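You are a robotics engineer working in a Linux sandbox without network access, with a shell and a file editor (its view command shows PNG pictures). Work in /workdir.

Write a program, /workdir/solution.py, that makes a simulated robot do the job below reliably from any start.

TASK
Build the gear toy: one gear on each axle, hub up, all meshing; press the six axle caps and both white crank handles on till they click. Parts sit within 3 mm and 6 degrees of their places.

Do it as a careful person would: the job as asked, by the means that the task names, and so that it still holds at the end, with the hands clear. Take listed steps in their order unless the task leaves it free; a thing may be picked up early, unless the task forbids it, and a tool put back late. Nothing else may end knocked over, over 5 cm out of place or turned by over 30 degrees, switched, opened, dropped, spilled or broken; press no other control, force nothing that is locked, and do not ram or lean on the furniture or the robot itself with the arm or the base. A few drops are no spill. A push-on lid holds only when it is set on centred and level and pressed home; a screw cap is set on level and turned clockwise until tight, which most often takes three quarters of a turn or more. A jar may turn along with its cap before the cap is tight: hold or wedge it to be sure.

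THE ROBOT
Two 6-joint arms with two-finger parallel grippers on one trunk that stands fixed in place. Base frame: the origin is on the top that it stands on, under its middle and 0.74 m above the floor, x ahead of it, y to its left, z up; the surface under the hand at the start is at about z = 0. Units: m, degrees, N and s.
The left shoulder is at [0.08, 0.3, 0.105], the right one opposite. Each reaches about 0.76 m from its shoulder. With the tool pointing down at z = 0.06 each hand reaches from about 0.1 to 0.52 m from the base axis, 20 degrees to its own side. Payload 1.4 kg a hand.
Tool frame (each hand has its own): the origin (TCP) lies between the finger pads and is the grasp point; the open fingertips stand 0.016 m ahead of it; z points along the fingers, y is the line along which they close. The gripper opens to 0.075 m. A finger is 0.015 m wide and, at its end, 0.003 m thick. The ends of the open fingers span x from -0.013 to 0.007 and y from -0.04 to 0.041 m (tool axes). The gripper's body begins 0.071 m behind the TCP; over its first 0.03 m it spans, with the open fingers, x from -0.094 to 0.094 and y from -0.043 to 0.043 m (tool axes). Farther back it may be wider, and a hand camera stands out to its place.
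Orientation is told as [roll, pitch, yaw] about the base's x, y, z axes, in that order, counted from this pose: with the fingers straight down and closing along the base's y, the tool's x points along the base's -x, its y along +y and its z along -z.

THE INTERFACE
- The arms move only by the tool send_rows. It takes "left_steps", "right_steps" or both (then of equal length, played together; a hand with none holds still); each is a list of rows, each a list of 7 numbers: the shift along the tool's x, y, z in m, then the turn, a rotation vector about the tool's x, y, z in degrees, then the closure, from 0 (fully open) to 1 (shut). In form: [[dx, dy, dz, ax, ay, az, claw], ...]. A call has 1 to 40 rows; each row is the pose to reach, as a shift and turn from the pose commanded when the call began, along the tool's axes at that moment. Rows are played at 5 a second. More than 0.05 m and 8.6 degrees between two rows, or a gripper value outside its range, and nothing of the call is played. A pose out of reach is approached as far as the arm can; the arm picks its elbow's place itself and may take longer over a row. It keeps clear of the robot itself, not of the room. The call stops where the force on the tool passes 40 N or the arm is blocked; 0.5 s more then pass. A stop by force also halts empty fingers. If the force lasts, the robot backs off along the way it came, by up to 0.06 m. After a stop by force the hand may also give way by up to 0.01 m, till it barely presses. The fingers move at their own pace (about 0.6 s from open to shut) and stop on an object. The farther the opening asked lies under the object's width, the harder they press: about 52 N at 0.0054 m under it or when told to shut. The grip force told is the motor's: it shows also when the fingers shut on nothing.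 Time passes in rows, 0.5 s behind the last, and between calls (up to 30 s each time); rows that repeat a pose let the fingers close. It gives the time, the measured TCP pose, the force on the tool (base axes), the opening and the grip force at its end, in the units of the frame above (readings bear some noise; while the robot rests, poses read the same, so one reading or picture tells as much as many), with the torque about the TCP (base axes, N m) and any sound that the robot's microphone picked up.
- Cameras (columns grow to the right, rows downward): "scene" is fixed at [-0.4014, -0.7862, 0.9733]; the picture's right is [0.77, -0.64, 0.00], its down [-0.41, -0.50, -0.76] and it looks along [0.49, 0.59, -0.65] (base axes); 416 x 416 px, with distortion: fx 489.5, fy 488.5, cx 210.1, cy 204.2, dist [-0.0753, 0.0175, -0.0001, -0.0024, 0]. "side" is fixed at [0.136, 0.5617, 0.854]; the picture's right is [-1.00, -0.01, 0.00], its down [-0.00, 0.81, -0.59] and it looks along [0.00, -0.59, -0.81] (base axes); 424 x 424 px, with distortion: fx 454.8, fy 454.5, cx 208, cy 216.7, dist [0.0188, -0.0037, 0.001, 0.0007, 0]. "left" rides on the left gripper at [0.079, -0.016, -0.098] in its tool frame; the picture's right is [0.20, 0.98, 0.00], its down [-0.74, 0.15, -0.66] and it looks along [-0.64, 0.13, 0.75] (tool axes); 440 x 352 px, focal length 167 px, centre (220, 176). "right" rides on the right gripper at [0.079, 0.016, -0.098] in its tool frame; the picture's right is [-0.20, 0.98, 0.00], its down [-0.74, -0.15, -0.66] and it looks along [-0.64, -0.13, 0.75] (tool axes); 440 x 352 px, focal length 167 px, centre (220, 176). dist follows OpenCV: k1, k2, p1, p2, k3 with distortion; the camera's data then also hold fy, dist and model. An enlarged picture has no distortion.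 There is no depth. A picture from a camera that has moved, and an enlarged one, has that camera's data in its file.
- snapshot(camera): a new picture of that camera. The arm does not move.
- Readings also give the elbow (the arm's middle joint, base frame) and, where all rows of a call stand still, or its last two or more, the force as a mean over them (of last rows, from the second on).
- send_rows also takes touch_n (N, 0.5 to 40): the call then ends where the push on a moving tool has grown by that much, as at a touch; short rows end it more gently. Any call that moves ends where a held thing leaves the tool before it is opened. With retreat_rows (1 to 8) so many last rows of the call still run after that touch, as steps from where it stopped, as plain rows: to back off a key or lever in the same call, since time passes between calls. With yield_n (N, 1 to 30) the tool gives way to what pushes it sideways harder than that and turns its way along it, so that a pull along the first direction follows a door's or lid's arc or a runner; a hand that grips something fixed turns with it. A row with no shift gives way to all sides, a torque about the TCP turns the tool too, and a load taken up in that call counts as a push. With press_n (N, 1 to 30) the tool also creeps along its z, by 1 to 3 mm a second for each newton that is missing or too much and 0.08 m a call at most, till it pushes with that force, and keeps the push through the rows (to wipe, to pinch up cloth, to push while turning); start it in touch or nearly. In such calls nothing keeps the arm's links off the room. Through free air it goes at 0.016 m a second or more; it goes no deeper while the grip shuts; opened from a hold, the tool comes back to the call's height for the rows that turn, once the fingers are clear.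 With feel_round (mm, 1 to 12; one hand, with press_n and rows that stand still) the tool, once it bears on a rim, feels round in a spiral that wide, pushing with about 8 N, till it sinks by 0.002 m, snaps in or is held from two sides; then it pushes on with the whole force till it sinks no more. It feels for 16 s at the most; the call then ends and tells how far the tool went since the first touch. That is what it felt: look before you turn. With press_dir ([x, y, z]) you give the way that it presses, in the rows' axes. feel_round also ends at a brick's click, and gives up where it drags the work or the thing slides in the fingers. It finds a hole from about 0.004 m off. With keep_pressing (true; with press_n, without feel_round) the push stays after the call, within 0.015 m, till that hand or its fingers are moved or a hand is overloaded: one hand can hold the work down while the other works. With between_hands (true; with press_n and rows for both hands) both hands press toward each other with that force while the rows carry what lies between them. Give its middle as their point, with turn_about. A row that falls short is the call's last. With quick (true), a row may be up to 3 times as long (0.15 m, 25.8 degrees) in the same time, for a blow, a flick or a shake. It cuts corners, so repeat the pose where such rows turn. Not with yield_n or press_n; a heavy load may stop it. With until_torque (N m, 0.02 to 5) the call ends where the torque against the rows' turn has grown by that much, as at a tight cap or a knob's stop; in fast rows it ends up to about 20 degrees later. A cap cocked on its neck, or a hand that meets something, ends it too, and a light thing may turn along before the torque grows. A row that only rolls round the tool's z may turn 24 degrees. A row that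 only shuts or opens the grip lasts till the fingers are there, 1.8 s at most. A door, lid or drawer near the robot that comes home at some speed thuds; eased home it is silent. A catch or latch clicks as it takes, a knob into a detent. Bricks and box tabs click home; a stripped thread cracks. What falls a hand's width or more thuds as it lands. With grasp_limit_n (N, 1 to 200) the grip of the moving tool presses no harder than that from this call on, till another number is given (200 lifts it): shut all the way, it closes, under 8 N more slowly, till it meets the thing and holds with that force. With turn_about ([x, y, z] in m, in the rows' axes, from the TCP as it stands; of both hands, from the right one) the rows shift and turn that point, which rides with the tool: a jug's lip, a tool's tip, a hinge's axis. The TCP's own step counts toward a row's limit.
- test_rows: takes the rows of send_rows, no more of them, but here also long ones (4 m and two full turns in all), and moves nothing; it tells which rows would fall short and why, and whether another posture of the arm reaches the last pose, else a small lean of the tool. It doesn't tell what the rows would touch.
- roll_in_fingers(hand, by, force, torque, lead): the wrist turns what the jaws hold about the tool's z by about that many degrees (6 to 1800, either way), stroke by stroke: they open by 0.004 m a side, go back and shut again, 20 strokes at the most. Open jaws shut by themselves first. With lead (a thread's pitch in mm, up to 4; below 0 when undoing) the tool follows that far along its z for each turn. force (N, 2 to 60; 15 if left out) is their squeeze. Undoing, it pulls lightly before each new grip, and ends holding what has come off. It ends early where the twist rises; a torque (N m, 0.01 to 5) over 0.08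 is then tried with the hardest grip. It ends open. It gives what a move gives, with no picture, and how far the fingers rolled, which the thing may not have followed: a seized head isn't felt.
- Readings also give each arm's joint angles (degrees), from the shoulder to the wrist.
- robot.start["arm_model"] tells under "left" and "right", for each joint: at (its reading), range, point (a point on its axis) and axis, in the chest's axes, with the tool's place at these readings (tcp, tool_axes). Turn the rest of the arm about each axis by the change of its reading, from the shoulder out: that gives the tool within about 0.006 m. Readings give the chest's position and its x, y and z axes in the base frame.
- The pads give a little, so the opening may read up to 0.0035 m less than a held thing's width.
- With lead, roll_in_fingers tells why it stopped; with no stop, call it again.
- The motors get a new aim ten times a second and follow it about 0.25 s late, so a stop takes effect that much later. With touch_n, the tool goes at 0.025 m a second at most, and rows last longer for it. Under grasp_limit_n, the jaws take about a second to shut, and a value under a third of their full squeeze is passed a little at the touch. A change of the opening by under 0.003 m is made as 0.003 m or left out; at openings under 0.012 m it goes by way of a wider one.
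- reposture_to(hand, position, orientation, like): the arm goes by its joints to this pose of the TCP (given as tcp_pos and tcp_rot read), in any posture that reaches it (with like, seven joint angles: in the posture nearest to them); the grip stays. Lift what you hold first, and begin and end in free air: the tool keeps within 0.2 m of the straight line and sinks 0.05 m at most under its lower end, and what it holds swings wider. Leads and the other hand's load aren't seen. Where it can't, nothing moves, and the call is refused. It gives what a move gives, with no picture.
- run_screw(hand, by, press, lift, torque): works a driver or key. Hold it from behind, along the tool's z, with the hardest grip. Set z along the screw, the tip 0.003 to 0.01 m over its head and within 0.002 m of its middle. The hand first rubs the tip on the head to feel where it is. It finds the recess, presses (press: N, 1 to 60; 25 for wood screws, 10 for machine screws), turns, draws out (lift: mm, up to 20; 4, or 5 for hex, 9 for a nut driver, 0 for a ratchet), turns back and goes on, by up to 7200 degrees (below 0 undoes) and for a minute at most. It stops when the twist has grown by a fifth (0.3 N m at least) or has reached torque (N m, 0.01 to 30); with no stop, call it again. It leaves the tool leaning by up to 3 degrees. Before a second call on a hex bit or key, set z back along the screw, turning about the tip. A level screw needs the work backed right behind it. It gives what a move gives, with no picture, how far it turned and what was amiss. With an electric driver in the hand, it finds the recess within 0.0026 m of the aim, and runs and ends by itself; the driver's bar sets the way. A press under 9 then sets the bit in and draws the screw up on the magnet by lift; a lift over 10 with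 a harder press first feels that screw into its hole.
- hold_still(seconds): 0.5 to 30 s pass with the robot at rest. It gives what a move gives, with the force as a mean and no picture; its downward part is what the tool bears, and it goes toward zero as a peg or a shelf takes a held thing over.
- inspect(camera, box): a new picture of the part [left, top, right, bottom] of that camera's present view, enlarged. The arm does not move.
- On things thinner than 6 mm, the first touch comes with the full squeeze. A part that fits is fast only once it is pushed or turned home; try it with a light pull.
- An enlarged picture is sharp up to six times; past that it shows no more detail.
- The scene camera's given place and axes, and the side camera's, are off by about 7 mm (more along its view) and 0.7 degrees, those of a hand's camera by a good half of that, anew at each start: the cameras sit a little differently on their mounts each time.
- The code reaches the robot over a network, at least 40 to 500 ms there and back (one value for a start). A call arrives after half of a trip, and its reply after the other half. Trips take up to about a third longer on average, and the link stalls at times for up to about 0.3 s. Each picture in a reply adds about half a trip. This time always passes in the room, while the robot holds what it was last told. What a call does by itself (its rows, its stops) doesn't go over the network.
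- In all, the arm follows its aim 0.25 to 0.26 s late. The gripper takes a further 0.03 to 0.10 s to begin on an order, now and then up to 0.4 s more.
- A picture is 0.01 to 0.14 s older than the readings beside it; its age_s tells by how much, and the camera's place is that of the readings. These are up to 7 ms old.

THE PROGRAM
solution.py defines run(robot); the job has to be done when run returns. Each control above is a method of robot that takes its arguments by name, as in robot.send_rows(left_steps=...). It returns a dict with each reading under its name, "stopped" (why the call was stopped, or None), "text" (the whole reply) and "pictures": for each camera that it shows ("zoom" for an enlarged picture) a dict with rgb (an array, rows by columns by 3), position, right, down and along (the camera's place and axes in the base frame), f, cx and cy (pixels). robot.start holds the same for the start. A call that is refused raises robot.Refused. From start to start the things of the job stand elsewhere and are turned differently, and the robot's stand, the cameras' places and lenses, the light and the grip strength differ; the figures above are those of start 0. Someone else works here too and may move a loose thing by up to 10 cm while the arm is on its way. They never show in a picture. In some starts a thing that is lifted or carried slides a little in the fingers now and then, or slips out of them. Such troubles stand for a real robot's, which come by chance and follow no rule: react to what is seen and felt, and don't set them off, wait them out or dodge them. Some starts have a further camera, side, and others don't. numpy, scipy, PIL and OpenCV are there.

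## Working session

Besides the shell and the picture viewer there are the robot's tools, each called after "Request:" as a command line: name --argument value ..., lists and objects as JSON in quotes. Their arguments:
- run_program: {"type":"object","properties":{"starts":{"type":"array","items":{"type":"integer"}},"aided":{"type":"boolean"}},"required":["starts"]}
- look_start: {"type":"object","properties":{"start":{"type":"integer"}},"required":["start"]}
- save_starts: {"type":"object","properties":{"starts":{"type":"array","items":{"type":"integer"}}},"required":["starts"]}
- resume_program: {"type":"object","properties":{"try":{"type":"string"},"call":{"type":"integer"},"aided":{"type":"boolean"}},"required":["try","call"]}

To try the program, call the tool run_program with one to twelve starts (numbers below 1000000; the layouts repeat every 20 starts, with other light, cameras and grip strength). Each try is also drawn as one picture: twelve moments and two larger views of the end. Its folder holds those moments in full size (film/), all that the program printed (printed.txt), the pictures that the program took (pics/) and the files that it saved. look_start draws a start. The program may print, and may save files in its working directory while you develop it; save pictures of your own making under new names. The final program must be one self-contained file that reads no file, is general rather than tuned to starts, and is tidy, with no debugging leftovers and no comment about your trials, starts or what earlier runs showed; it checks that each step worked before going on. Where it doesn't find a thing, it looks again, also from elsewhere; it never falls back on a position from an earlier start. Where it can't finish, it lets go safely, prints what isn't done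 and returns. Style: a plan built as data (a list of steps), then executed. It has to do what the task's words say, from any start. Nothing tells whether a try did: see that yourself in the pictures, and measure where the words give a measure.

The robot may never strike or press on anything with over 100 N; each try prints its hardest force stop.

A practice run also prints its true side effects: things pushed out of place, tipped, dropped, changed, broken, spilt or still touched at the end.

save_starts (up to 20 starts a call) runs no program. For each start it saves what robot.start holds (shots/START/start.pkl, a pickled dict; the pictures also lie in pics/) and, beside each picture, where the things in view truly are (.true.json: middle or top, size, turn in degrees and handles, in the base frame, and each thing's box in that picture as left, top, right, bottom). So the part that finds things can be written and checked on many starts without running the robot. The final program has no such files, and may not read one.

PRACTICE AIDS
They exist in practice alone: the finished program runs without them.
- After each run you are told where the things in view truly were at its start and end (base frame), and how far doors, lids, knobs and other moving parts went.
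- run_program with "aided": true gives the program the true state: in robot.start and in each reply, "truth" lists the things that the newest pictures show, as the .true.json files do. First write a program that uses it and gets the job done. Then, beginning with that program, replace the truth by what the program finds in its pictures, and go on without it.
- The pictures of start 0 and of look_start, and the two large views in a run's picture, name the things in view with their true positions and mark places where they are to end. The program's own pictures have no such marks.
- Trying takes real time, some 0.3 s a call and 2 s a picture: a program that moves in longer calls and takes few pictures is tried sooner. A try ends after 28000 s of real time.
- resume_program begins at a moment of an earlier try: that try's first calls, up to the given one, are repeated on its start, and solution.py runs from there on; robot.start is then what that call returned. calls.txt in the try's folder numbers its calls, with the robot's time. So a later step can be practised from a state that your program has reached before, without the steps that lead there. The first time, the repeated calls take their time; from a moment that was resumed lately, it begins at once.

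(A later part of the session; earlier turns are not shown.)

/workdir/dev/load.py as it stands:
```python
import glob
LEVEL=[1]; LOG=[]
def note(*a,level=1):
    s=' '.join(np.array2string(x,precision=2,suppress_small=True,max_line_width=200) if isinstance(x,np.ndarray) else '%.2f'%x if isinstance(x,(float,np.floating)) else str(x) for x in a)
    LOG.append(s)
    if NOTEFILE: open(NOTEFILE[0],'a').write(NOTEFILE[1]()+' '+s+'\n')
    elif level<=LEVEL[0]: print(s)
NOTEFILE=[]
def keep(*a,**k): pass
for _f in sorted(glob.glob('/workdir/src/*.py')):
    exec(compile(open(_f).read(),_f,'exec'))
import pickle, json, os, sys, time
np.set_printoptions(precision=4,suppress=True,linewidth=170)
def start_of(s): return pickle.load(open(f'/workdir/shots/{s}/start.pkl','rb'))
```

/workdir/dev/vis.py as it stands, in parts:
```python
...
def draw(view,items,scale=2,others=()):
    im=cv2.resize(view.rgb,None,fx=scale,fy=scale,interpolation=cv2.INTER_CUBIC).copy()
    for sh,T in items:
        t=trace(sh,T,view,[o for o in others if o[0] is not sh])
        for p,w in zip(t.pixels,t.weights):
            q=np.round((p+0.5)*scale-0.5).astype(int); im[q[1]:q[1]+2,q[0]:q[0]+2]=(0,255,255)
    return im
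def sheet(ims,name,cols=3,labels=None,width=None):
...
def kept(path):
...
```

```bash
cd /workdir; show(){ sed -n "/$2/,\$p" runs/013_start$1/notes.txt | grep -v "stops so far: [0-9]'\] \['\|^chest\|^stop" | grep -v "$3" | cut -c1-200; }; show 3 "STEP crank" "  base" | head -56;  show 10 "STEP axle" "settle\|  base\|mounted" | head -8 | cut -c1-400; grep -h "  test" runs/013_*/notes.txt | cut -c12- | sed 's/[0-9]\+/N/g' | cut -c1-260 | sort | uniq -c | sort -rn | head -5
```

```text
 285   239 STEP crank handle at axle 3 right cost 8.24 from [501.74 -31.4   14.67] [-0.06 -1.    0.02] hold [ 0.87  0.   -0.5 ] via None
 289   248   examine crank handle 0.89 [503.9  -31.42  15.93] [-0.07 -1.    0.02]
 289   248  take [ 25.08   0.21 -31.91] 4.95 22.00 sag 0.00
 290   250   settle [-3.22  0.63 -2.03] [-0.21  0.34  0.09]
 291   253   settle [0.27 1.53 2.32] [ 0.17 -0.29 -0.21]
 292   255   settle [1.99 1.1  1.57] [ 0.03 -0.48  0.19]
 293   255   examine crank handle 0.86 [503.03 -29.74  16.52] [-0.06 -1.    0.05]
 293   255  take [ 1.72  3.57 -0.38] 2.09 22.00 sag -0.25
 294   257   settle [-1.48 -4.06 -1.  ] [-0.02  0.4  -0.44]
 295   259   settle [-0.98  0.16 -0.52] [0.03 0.02 0.49]
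 296   259   examine crank handle 0.86 [502.68 -29.09  16.86] [-0.06 -1.    0.05]
 296   259  take [1.13 0.15 0.43] 0.45 22.00 sag -0.75
 297   262  down 1.53 [-1.17  1.45  1.53]
 298   264  grip 12.50 55.10
 300   266   load 0.83 59.35 12.50 [-2.01  0.09  0.4   0.06  0.59 -0.1 ]
 303   273   load 0.81 55.25 12.50 [-0.26 -0.05 -0.09 -0.06  1.92  0.12]
 304   273   mounted green gear 0.77 146.45 [ 1.12 -0.15 -0.21  0.15  0.01 -0.01]
 304   273  line up [ 3.79  2.09 17.94] [ 2.    0.19 -0.01]
 305   276   settle [ 0.91  0.41 -0.02] [-0.23  0.43  0.1 ]
 306   276   load 0.39 28.27 12.50 [ 1.93  0.42 -1.57  0.2  -2.31 -0.35]
 307   276   mounted green gear 0.71 228.77 [ 0.62 -0.02  0.03  0.08 -0.14  0.11]
 307   276  line up [-0.49  1.19 -0.93] [-1.08 -1.78  0.01]
 308   278   settle [-0.11  1.47  0.44] [ 0.02 -0.07  0.21]
 309   280   settle [-1.28 -0.26 -0.58] [-0.14  0.03  0.25]
 310   283   settle [ 0.16 -0.95 -1.05] [-0.09 -0.07 -0.07]
 311   283   load 0.38 34.65 12.50 [ 4.   -3.48 -6.64  4.51  8.67 -3.56]
 312   283   mounted green gear 0.75 236.14 [ 0.9  -0.11 -0.05  0.12 -0.11  0.01]
 312   283  line up [-7.91 -1.24 -1.73] [-3.75  9.53  0.02]
 313   286   settle [-0.11 -1.18 -1.83] [ 0.02  0.06 -0.22]
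 314   288   settle [0.53 0.23 2.2 ] [-0.07 -0.14  0.19]
 315   290   settle [1.05 0.89 0.03] [ 0.08  0.15 -0.12]
 316   290   load 0.39 39.89 12.50 [ 2.51  6.16 -7.82  5.16 -0.88  3.98]
 317   290   mounted green gear 0.74 211.87 [ 0.72 -0.17  0.21  0.01 -0.09 -0.06]
 317   290  line up [-4.83  7.63  1.14] [ 1.7  -0.41 -0.01]
 318   293   settle [-0.67  1.17  1.3 ] [ 0.17 -0.01  0.1 ]
 319   295   settle [-2.41 -0.69 -3.35] [-0.32  0.26  0.09]
 320   297   settle [ 0.68 -0.5   0.63] [ 0.07 -0.19 -0.39]
 321   297   load 0.35 32.37 12.50 [  3.06   2.07 -12.26  -8.89  -3.39  -1.43]
 322   297   mounted green gear 0.75 210.53 [ 0.82 -0.14  0.18  0.04 -0.08  0.06]
 322   297  line up [-10.     4.19   2.26] [ 1.55 -4.23 -0.01]
 323   300   settle [-0.21 -0.53  2.05] [ 0.06 -0.35 -0.02]
 324   300   load 0.48 61.63 12.50 [ 5.31  1.76 -7.86  2.    3.1   1.47]
 325   300   mounted green gear 0.68 213.68 [ 0.93 -0.14  0.01  0.07 -0.12 -0.02]
 325   300  line up [-8.29  3.71  0.42] [ 1.17  2.54 -0.01]
 326   302   settle [ 1.05 -0.47  1.45] [ 0.2  -0.32 -0.36]
 327   304   settle [ 0.36 -0.12 -0.06] [-0.15 -0.04  0.4 ]
 327   304 TROUBLE the part does not come to rest above its seat
 272   248 STEP axle cap at axle 3 right cost 0.08 from [ 205.63 -214.87   22.19] [-0.01  0.02  1.  ] hold [ 0.13  0.   -0.99] via None
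 275   256 TROUBLE the right arm finds no free way
 276   258 STEP axle cap at axle 3 right cost 0.12 from [ 205.63 -214.87   22.19] [-0.01  0.02  1.  ] hold [ 0.13  0.   -0.99] via None
 277   259 TROUBLE the right arm finds no free way
 278   261 STEP axle cap at axle 3 right cost 0.13 from [ 205.63 -214.87   22.19] [-0.01  0.02  1.  ] hold [ 0.13  0.   -0.99] via None
 283   267   examine axle cap 0.84 [ 207.51 -216.08   18.61] [0.01 0.01 1.  ]
 283   267  take [ -2.89   3.07 -15.34] 99.01 27.20 sag -3.00
 283   267 TROUBLE the right arm finds no free way
     66   test left hand would fall short: row N, N, N (row N: joint N at its end (N is at the shoulder); short by N.N m and N.N degrees; another posture of the arm reaches the last pose)
     49   test left hand would fall short: row N, N (row N: joint N at its end (N is at the shoulder); short by N.N m and N.N degrees; another posture of the arm reaches the last pose)
     21   test right hand would fall short: row N, N (row N: joint N at its end (N is at the shoulder); short by N.N m and N.N degrees; another posture of the arm reaches the last pose)
     21   test left hand would fall short: row N, N, N (row N: joint N, N at its end (N is at the shoulder); short by N.N m and N.N degrees; another posture of the arm reaches the last pose)
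     18   test left hand would fall short: row N, N, N, N, N (row N: joint N at its end (N is at the shoulder); short by N.N m and N.N degrees; another posture of the arm reaches the last pose)
```

```bash
cd /workdir/dev; cat >> vis.py <<'E'
def show_kept(run,lo,hi,tags=('load',),name='a',cols=4,width=400,vi=-1,plain=False):
    ims=[];L=[]
    for f in sorted(glob.glob(f'/workdir/runs/{run}/kept/*.pkl')):
        b=os.path.basename(f)[:-4]
        if lo<=int(b[:4])<=hi and b[5:].startswith(tags):
            d=kept(f); v=d['views'][vi]; ims.append(draw(v,[] if plain else [(d['shape'],d['T'])])); L.append(b)
    if name: sheet(ims,name,cols,L,width=width)
    return ims,L
E
python - <<'E'
from vis import *
a,b=show_kept('013_start3',300,312,name=None); c,d=show_kept('013_start6',330,400,name=None); e,f=show_kept('013_start13',400,412,name=None)
sheet(a[:4]+c[:4]+e[:4],'a',4,b[:4]+d[:4]+f[:4],width=400)
E
cd ..; show(){ sed -n "/$2/,\$p" runs/013_start$1/notes.txt | grep -v "stops so far: [0-9]'\] \['\|^chest\|^stop\|  test" | grep -v "$3" | cut -c1-170; }; show 6 "STEP crank" "  base\|settle\|examine\|mounted" | tail -18; show 1 "STEP crank" "  base\|settle\|examine\|mounted" | head -32
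```

```text
 389   423  take [ 0.65 -2.1  -1.89] 5.24 22.00 sag -1.25
 392   428  take [-0.67 -2.04  0.17] 0.66 22.00 sag -1.00
 396   439  down 0.75 [-0.65  0.94  0.75]
 397   441  grip 12.50 52.80
 399   443   load 0.86 70.26 12.50 [ 0.65  0.07 -0.06 -0.    1.33  0.  ]
 403   455   load 0.64 50.85 12.50 [-0.54 -0.22  0.76  0.1   0.04 -0.17]
 404   455  line up [-0.64  2.26 13.68] [ 0.98 -1.89 -0.01]
 406   458   load 0.37 43.70 12.50 [  5.79   0.61  -3.89 -10.2   15.26  -2.13]
 407   458  line up [-1.87 -3.69 -1.9 ] [-8.54 12.6   0.04]
 409   462   load 0.47 38.43 12.50 [ -4.61  -0.16  -8.54  11.12 -11.59  -0.67]
 410   462  line up [-3.14 -4.46  6.48] [  3.97 -12.11  -0.05]
 412   465   load 0.52 61.33 12.50 [-0.81  0.74 -1.89  2.99 -1.76  1.81]
 413   465  line up [-0.11 -0.11  2.2 ] [ 1.2  -1.25 -0.01]
 417   473   load 0.56 65.62 12.50 [-1.12  0.03 -0.14 -0.06 -0.31  0.11]
 418   473  line up [1.37 0.89 1.6 ] [ 0.28 -0.35 -0.  ]
 421   479   load 0.46 54.51 12.50 [ 0.28 -0.44  1.68  0.11  0.51 -0.21]
 422   479  line up [2.07 2.02 0.6 ] [-0.21  0.45  0.  ]
 423   483 TROUBLE the part does not come to rest above its seat
 351   242 STEP crank handle at axle 3 right cost 7.24 from [476.65  60.2   14.03] [ 0.26 -0.97  0.01] hold [ 0.79  0.   -0.61] via None
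 357   254  take [ 20.62   1.15 -28.08] 4.13 22.00 sag -1.00
 359   256  take [ 1.29 -1.52  0.19] 1.61 22.00 sag -1.25
 362   261  take [ 0.79 -1.1  -0.1 ] 0.16 22.00 sag -1.25
 363   264  down 0.73 [ 0.57 -0.01  0.73]
 364   266  grip 12.50 52.70
 366   268   load 0.83 63.73 12.50 [-1.08  0.57 -0.5  -0.46  0.69  0.61]
 369   276   load 0.77 57.12 12.50 [-0.21 -0.08  0.15 -0.28  2.57  0.39]
 370   276  line up [ 2.54  1.54 13.56] [ 1.31  2.14 -0.01]
 373   281   load 0.73 53.48 12.50 [ 0.11  0.01 -0.14 -0.05  0.71  0.07]
 374   281  line up [ 1.37 -0.27 -1.07] [-0.04  0.81  0.  ]
 376   283   load 0.76 56.17 12.50 [ 0.03 -0.01 -0.04 -0.03  0.21  0.05]
 377   283  line up [0.45 0.31 1.02] [-0.06  0.06  0.  ]
 379   288  press 2 [-0.78 -3.39 -0.07] [-1.15  0.18 -0.03] [0.1 0.2 4. ] 0
 380   289  press 4 [-1.48 -3.18 -0.37] [-1.21  0.16  0.18] [0.2 0.2 4.8] 0
 381   290  press 7 [-0.93 -4.09 -1.12] [-1.4   0.31  0.12] [ 0.  -0.6  6.3] 0
 382   291  press 10 [-1.6  -4.86 -2.02] [-1.58  0.25  0.28] [ 0.   0.6 10.6] 0
 383   293  press 13 [-1.71 -6.52 -3.16] [-2.05  0.31  0.21] [-0.2 -0.7 11.9] 0
 384   294 TEXT send_rows ['heard: snap'] ['heard']
 384   294  press 16 [-2.75 -6.76 -4.52] [-2.4   0.4   0.31] [ 1.4  0.6 16.3] 0
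 385   296 TEXT send_rows ['stops so far: 1', 'stopped in row 4 (right hand): the arm was blocked; the commanded pose is now the measured one'] ['stops so far']
 385   296 STOP stopped in row 4 (right hand): the arm was blocked; the commanded pose is now the measured one bout the tool's z of: [80.0, -150.0]
 385   296 TROUBLE the right arm was stopped
 393   312  put 39.39
 399   320 STEP crank handle at axle 3 right cost 0.91 from [ 357.18 -226.26   74.04] [0.11 0.06 0.99] hold [ 0.26  0.   -0.97] via None
 403   325  take [ 15.36 -13.73  -4.51] 22.03 22.00 sag 0.00
 408   332  take [ 0.71 -3.71  1.34] 0.62 22.00 sag 0.00
 411   336  take [ 1.04  0.1  -0.95] 0.17 22.00 sag 0.00
 412   339  down 1.66 [0.04 0.29 1.66]
 413   341  grip 12.50 46.50
 415   343   load 0.86 73.18 12.50 [-0.99 -0.09  0.64  0.14  0.17 -0.04]
 418   346   load 0.86 73.62 12.50 [ 0.86 -0.29 -0.14  0.4   1.6  -0.12]
```

View /workdir/view/a.png

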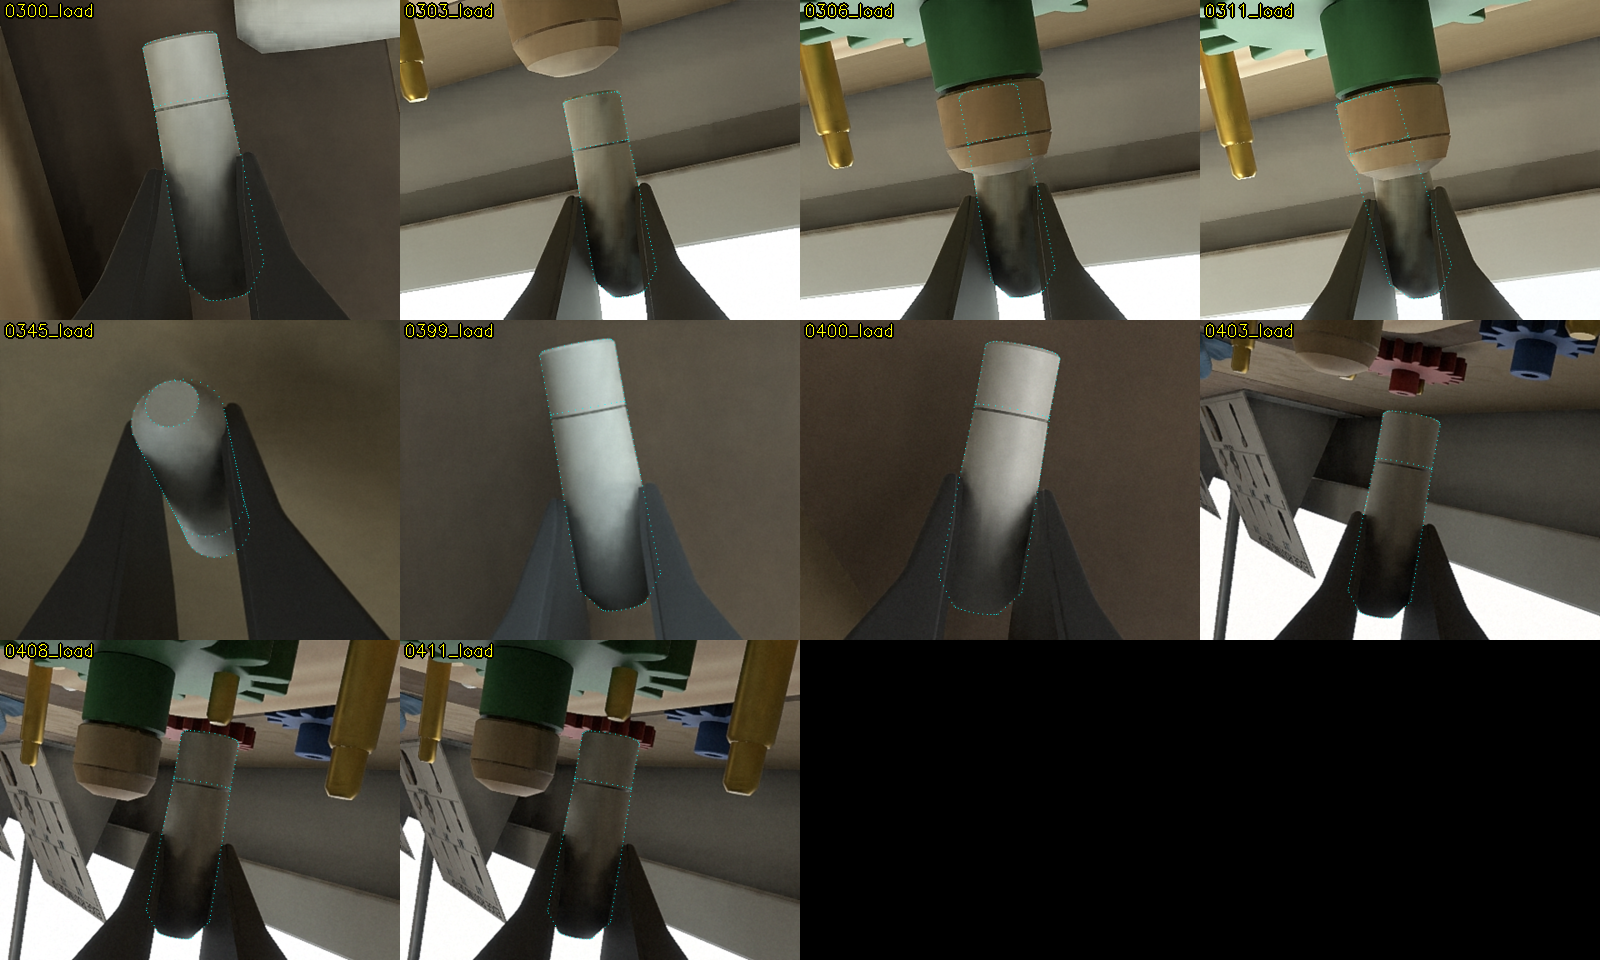

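```bash
cd /workdir; wc -l src/*.py dev/*.py; cat src/k_build.py
```

```text
    96 src/a_math.py
    68 src/b_kin.py
   131 src/c_shapes.py
   282 src/d_vision.py
   140 src/e_kit.py
   227 src/f_arm.py
   125 src/g_find.py
   143 src/h_bench.py
   183 src/i_plan.py
   282 src/j_scout.py
   234 src/k_build.py
    38 dev/ba.py
    34 dev/basic.py
    37 dev/collect006.py
    54 dev/exp.py
    36 dev/hand.py
    54 dev/harness.py
    15 dev/kin0.py
    14 dev/load.py
    51 dev/rec.py
    18 dev/t1.py
    29 dev/t10.py
    13 dev/t11.py
    20 dev/t12.py
    26 dev/t13.py
    14 dev/t14.py
    14 dev/t15.py
    14 dev/t16.py
    31 dev/t17.py
    53 dev/t18.py
    11 dev/t19.py
    19 dev/t2.py
    18 dev/t20.py
     7 dev/t21.py
    16 dev/t22.py
     3 dev/t23.py
    13 dev/t24.py
    10 dev/t25.py
     5 dev/t26.py
     9 dev/t27.py
     6 dev/t28.py
    15 dev/t3.py
    12 dev/t4.py
    22 dev/t5.py
    53 dev/t6.py
    30 dev/t7.py
    19 dev/t8.py
    17 dev/t9.py
    31 dev/t_kin.py
    54 dev/vis.py
  2846 total


# ---------------------------------------------------------------- handling the parts

HOVER = 4 * MM
PRESSES = (2, 4, 7, 10, 13, 16, 19, 22, 25, 28, 31, 34)  # N


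def gripped(kind, T):
    """A part's pose in the tool's frame once the fingers have centred it."""
    axis = unit(T[:3, 2] * [1, 0, 1])
    R = rot_between(T[:3, 2], axis) @ T[:3, :3] if kind.teeth else np.c_[np.cross(Y, axis), Y, axis]
    return pose(R, T[:3, 3] * [1, 0, 1])


def lowest_fingertip(tool, gap):
    return apply(tool, finger_rings(gap)[:, 0].reshape(-1, 3))[:, 2].min()


class Builder:
    """Carries out steps."""

    def __init__(self, scout):
        self.scout, self.bench = scout, scout.bench

    def carry_out(self, step):
        for _ in range(8):
            try:
                route = best_route(self.bench, self.scout.parts_of(step.kind), step)
                note("STEP", step, route.arm.name, "cost", route.cost, "from", route.part.middle / MM, route.part.pose[:3, 2], "hold", route.hold[:3, 2], "via", route.layover and route.layover.pose[:3, 2:].T.ravel() * [1, 1, 1, 1e3, 1e3, 1e3])  #dev
                self.take(route.arm, route.part, route.hold)
                if route.layover:
                    self.put_down(route.arm, [route.layover])
                else:
                    self.mount(route.arm, step)
                    return True
            except Trouble as trouble:
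                print(f"{step}: {trouble}")
                note("TROUBLE", trouble)  #dev
                self.recover()
        return False

    def recover(self):
        """Frees the hand that was at work."""
        arm = self.scout.busy
        if not arm:
            return
        if arm.load and arm.gap < 4 * MM:
            arm.load = None
        arm.goal = arm.q
        arm.move(arm.goal + LIFT * 6 * DEG, pace=0.3)
        arm.anchor()
        if arm.load:
            part = Part(arm.load.kind, arm.tool @ arm.load.pose)
            self.put_down(arm, [stop[0] for stop in layovers(self.bench, part)])

    # -- taking and leaving

    def take(self, arm, part, hold):
        kind, scout = part.kind, self.scout

        def aim(near=None):
            site = pick_site(self.bench, part)
            grasp = site.grasp(arm, hold, near)
            if not np.isfinite(grasp.cost):
                raise Trouble(f"the {kind.name} lies otherwise than it seemed")
            tool = shifted(grasp.tool, part.pose[:3, 3] - site.pose[:3, 3])
            up = unit(Z - tool[:3, 1] * tool[2, 1])
            rise = part.outline[:, 2].max() - lowest_fingertip(tool, grasp.gap) + HOVER
            return tool, shifted(tool, up * rise / up[2]), grasp.gap

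        tool, hover, gap = aim()
        arm.shunned.append(tool)
        arm.set_gap(gap)
        scout.travel(arm, arm.joints(hover) + LIFT * 4 * DEG)
        for attempt in range(4):
            T = scout.examine(arm, kind, part.middle, (12 if attempt == 0 else 4) * MM, part)
            if T is None:
                self.bench.loose.remove(part)
                arm.shunned.pop()
                raise Trouble(f"the {kind.name} is no longer where it was")
            part.pose = T
            tool, hover, gap = aim(arm.goal)
            miss = apply(inverse(hover) @ arm.tool, FINGERTIP) - FINGERTIP
            turn = np.linalg.norm(difference(hover, arm.tool)[3:])
            note(" take", miss / MM, turn / DEG, gap / MM, "sag", (pick_site(self.bench, part).pose[2, 3] - part.pose[2, 3]) / MM, level=2)  #dev
            if abs(gap - arm.gap) > 2.5 * MM:
                arm.set_gap(gap)
            if attempt and np.linalg.norm(miss / [2 * MM, 1.3 * MM, 3.5 * MM]) < 1 and turn < 3 * DEG:
                break
            if np.linalg.norm(miss) > 45 * MM or turn > 20 * DEG:
                scout.travel(arm, arm.joints(hover) + LIFT * 4 * DEG)
            arm.settle(hover)
        arm.glide(tool)
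        note(" down", arm.shortfall() / MM, (apply(arm.tool, FINGERTIP) - apply(tool, FINGERTIP)) / MM)  #dev
        if arm.shortfall() > 5.5 * MM:
            arm.glide(hover)
            raise Trouble(f"the fingers do not get down around the {kind.name}")
        arm.set_gap(*np.linspace(arm.gap, kind.width - 8 * MM, 5)[1:], 0)
        note(" grip", arm.gap / MM, arm.reply[f"{arm.name}_grasp_force"])  #dev
        if not -4 * MM < arm.gap - kind.width < 2.5 * MM:
            arm.set_gap(gap)
            arm.glide(hover)
            raise Trouble(f"the fingers did not close on the {kind.name}")
        self.bench.loose.remove(part)
        arm.load = Part(kind, gripped(kind, inverse(arm.tool) @ part.pose))
        arm.glide(shifted(tool, Z * 15 * MM), 3 * MM)
        scout.check_load(arm, ((1.5, 0.5, 1.5), (1, 4, 1)))
        arm.shunned.pop()

    def let_go(self, arm, gap):
        """Opens the fingers and draws them up off the part, which is given back as it then lies."""
        part = Part(arm.load.kind, arm.tool @ arm.load.pose)
        arm.relax()
        arm.set_gap(*np.linspace(arm.gap, gap, 4)[1:])
        arm.load = None
        rise = part.outline[:, 2].max() - lowest_fingertip(arm.tool, gap) + 10 * MM
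        arm.glide(shifted(arm.place(arm.goal), Z * rise), 3 * MM)
        return part

    def put_down(self, arm, sites):
        hold = inverse(arm.load.pose)
        grasp = min((site.grasp(arm, hold, spare=3 * MM) for site in sites), key=lambda g: g.cost, default=Grasp())
        if not np.isfinite(grasp.cost):
            raise Trouble(f"there is no place to put the {arm.load.kind.name} down")
        self.scout.travel(arm, arm.joints(shifted(grasp.tool, Z * 20 * MM)))
        arm.settle(shifted(grasp.tool, Z * 8 * MM))
        arm.glide(shifted(grasp.tool, -Z * 3 * MM), 1.5 * MM)
        note(" put", arm.shortfall() / MM)  #dev
        part = self.let_go(arm, grasp.gap)
        arm.move(arm.goal + LIFT * 3 * DEG)
        T = self.scout.examine(arm, part.kind, part.middle, 15 * MM)
        if T is not None:
            self.bench.loose.append(Part(part.kind, T))

    # -- mounting

    def go_over_seat(self, arm, step):
        grasp = seat_site(self.bench, step).grasp(arm, inverse(arm.load.pose), spare=1.5 * MM)
        if not np.isfinite(grasp.cost):
            raise Trouble("the seat is out of reach with this hold")
        self.scout.travel(arm, arm.joints(shifted(grasp.tool, Z * (step.kind.travel + HOVER))) + LIFT * 2 * DEG)
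        return grasp.gap

    def seated_tool(self, arm, step):
        """The tool pose, nearest to the present one, that has the held part on its seat."""
        seat, held = self.bench.seat(step), arm.tool @ arm.load.pose
        R = rot_between(held[:3, 2], seat[:3, 2]) @ held[:3, :3]
        if step.kind.teeth and self.bench.neighbours(step.axle):
            R = rot(seat[:3, 2] * wrapped(heading(seat[:3, 0]) - heading(R[:, 0]), 2 * np.pi / step.kind.teeth)) @ R
        return pose(R, seat[:3, 3]) @ inverse(arm.load.pose)

    def measure(self, arm, step):
        """Looks at the held part and at its seat. Tells whether the toy is where it was."""
        close = self.scout.check_load(arm, ((1, 0.5, 1), (1, 2, 1)), self.bench.seat(step)[:3, 3])
        views = self.scout.check_base(arm, close)
        for gear in self.bench.bearing_on(step) if views else ():
            self.scout.check_mounted(gear, views)
        return views is not None

    def line_up(self, arm, step):
        """Brings the held part's hole right above its axle or pin."""
        kind = step.kind
        for attempt in range(6):
            if not self.measure(arm, step):
                self.scout.locate_base(arm)
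                self.go_over_seat(arm, step)
                continue
            hover = shifted(self.seated_tool(arm, step), self.bench.base[:3, 2] * (kind.travel + HOVER))
            mouth = arm.load.pose[:3, 3]
            miss, turn = apply(arm.tool, mouth) - apply(hover, mouth), difference(arm.tool, hover)[3:]
            note(" line up", miss / MM, turn / DEG)  #dev
            close = np.linalg.norm(miss * [1, 1, 0.25]) < (0.6 + 0.2 * attempt) * MM and np.linalg.norm(turn) < 1.5 * DEG
            if close and arm.way is not None:
                return
            arm.settle(hover)
        raise Trouble("the part does not come to rest above its seat")

    def mount(self, arm, step):
        kind = step.kind
        gap = self.go_over_seat(arm, step)
        for _ in range(3):
            self.line_up(arm, step)
            hover, seated = arm.place(arm.goal), self.seated_tool(arm, step)
            seated = shifted(hover, -Z * (hover[2, 3] - seated[2, 3]))
            if (self.slide_on if kind.teeth else self.press_on)(arm, seated):
                break
            arm.relax()
            arm.glide(shifted(hover, Z * 3 * MM))
        else:
            raise Trouble(f"the {kind.name} does not go on")
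        arm.relax()  #dev
        self.measure(arm, step)  #dev
        note(" seated", step, apply(inverse(self.bench.seat(step)), apply(arm.tool, arm.load.pose[:3, 3])) / MM, "in tool", arm.tool[:3, :3].T @ (apply(arm.tool, arm.load.pose[:3, 3]) - self.bench.seat(step)[:3, 3]) / MM)  #dev
        seat = inverse(self.bench.base) @ self.bench.seat(step)
        part = self.let_go(arm, gap)
        self.bench.mounted[step] = pose(rot(Z * heading((inverse(self.bench.base) @ part.pose)[:3, 0])), seat[:3, 3])
        views = self.scout.check_base(arm, arm.look_closely(part.middle, 0.55 * kind.size + 8 * MM))
        self.scout.check_mounted(step, views)

    def height(self, arm, seated):
        """How far the held part is above its seat."""
        mouth = arm.load.pose[:3, 3]
        return (apply(arm.tool, mouth) - apply(seated, mouth))[2]

    def slide_on(self, arm, seated):
        """Lowers a gear over its axle. Tells whether it went all the way."""
        travel = arm.load.kind.travel
        for goal, step, most in ((travel - 12 * MM, 1.5 * MM, travel - 4 * MM), (-6 * MM, 2.5 * MM, 4 * MM)):
            arm.glide(shifted(seated, Z * goal), step)
            note(" slide", goal / MM, self.height(arm, seated) / MM, (apply(arm.tool, FINGERTIP) - apply(arm.place(arm.goal), FINGERTIP)) / MM, np.array(arm.reply[f"{arm.name}_wrist_force"]))  #dev
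            if self.height(arm, seated) > most:
                return False
        return True

    def press_on(self, arm, seated):
        """Sets a cap or a handle on its tip and presses ever harder. Tells whether it went on."""
        mouth, clicks = arm.load.pose[:3, 3], arm.clicks
        arm.glide(shifted(seated, Z * (arm.load.kind.travel - 6 * MM)), 1.0 * MM)
        for force in PRESSES:
            arm.push(-Z * force, mouth)
            note(" press", force, (apply(arm.tool, mouth) - apply(seated, mouth)) / MM, difference(arm.tool, seated)[3:] / DEG, np.array(arm.reply[f"{arm.name}_wrist_force"]), arm.clicks - clicks)  #dev
            if force > 5 and self.height(arm, seated) > arm.load.kind.travel - 2 * MM:
                return False
            if arm.clicks > clicks:
                break
        return True


# ---------------------------------------------------------------- the plan

PLAN = ([Step(gear, axle) for axle, gear in enumerate(TRAIN)]
        + [Step(CAP, axle) for axle in range(len(AXLES))]
        + [Step(HANDLE, axle) for axle, gear in enumerate(TRAIN) if gear.crank])
```

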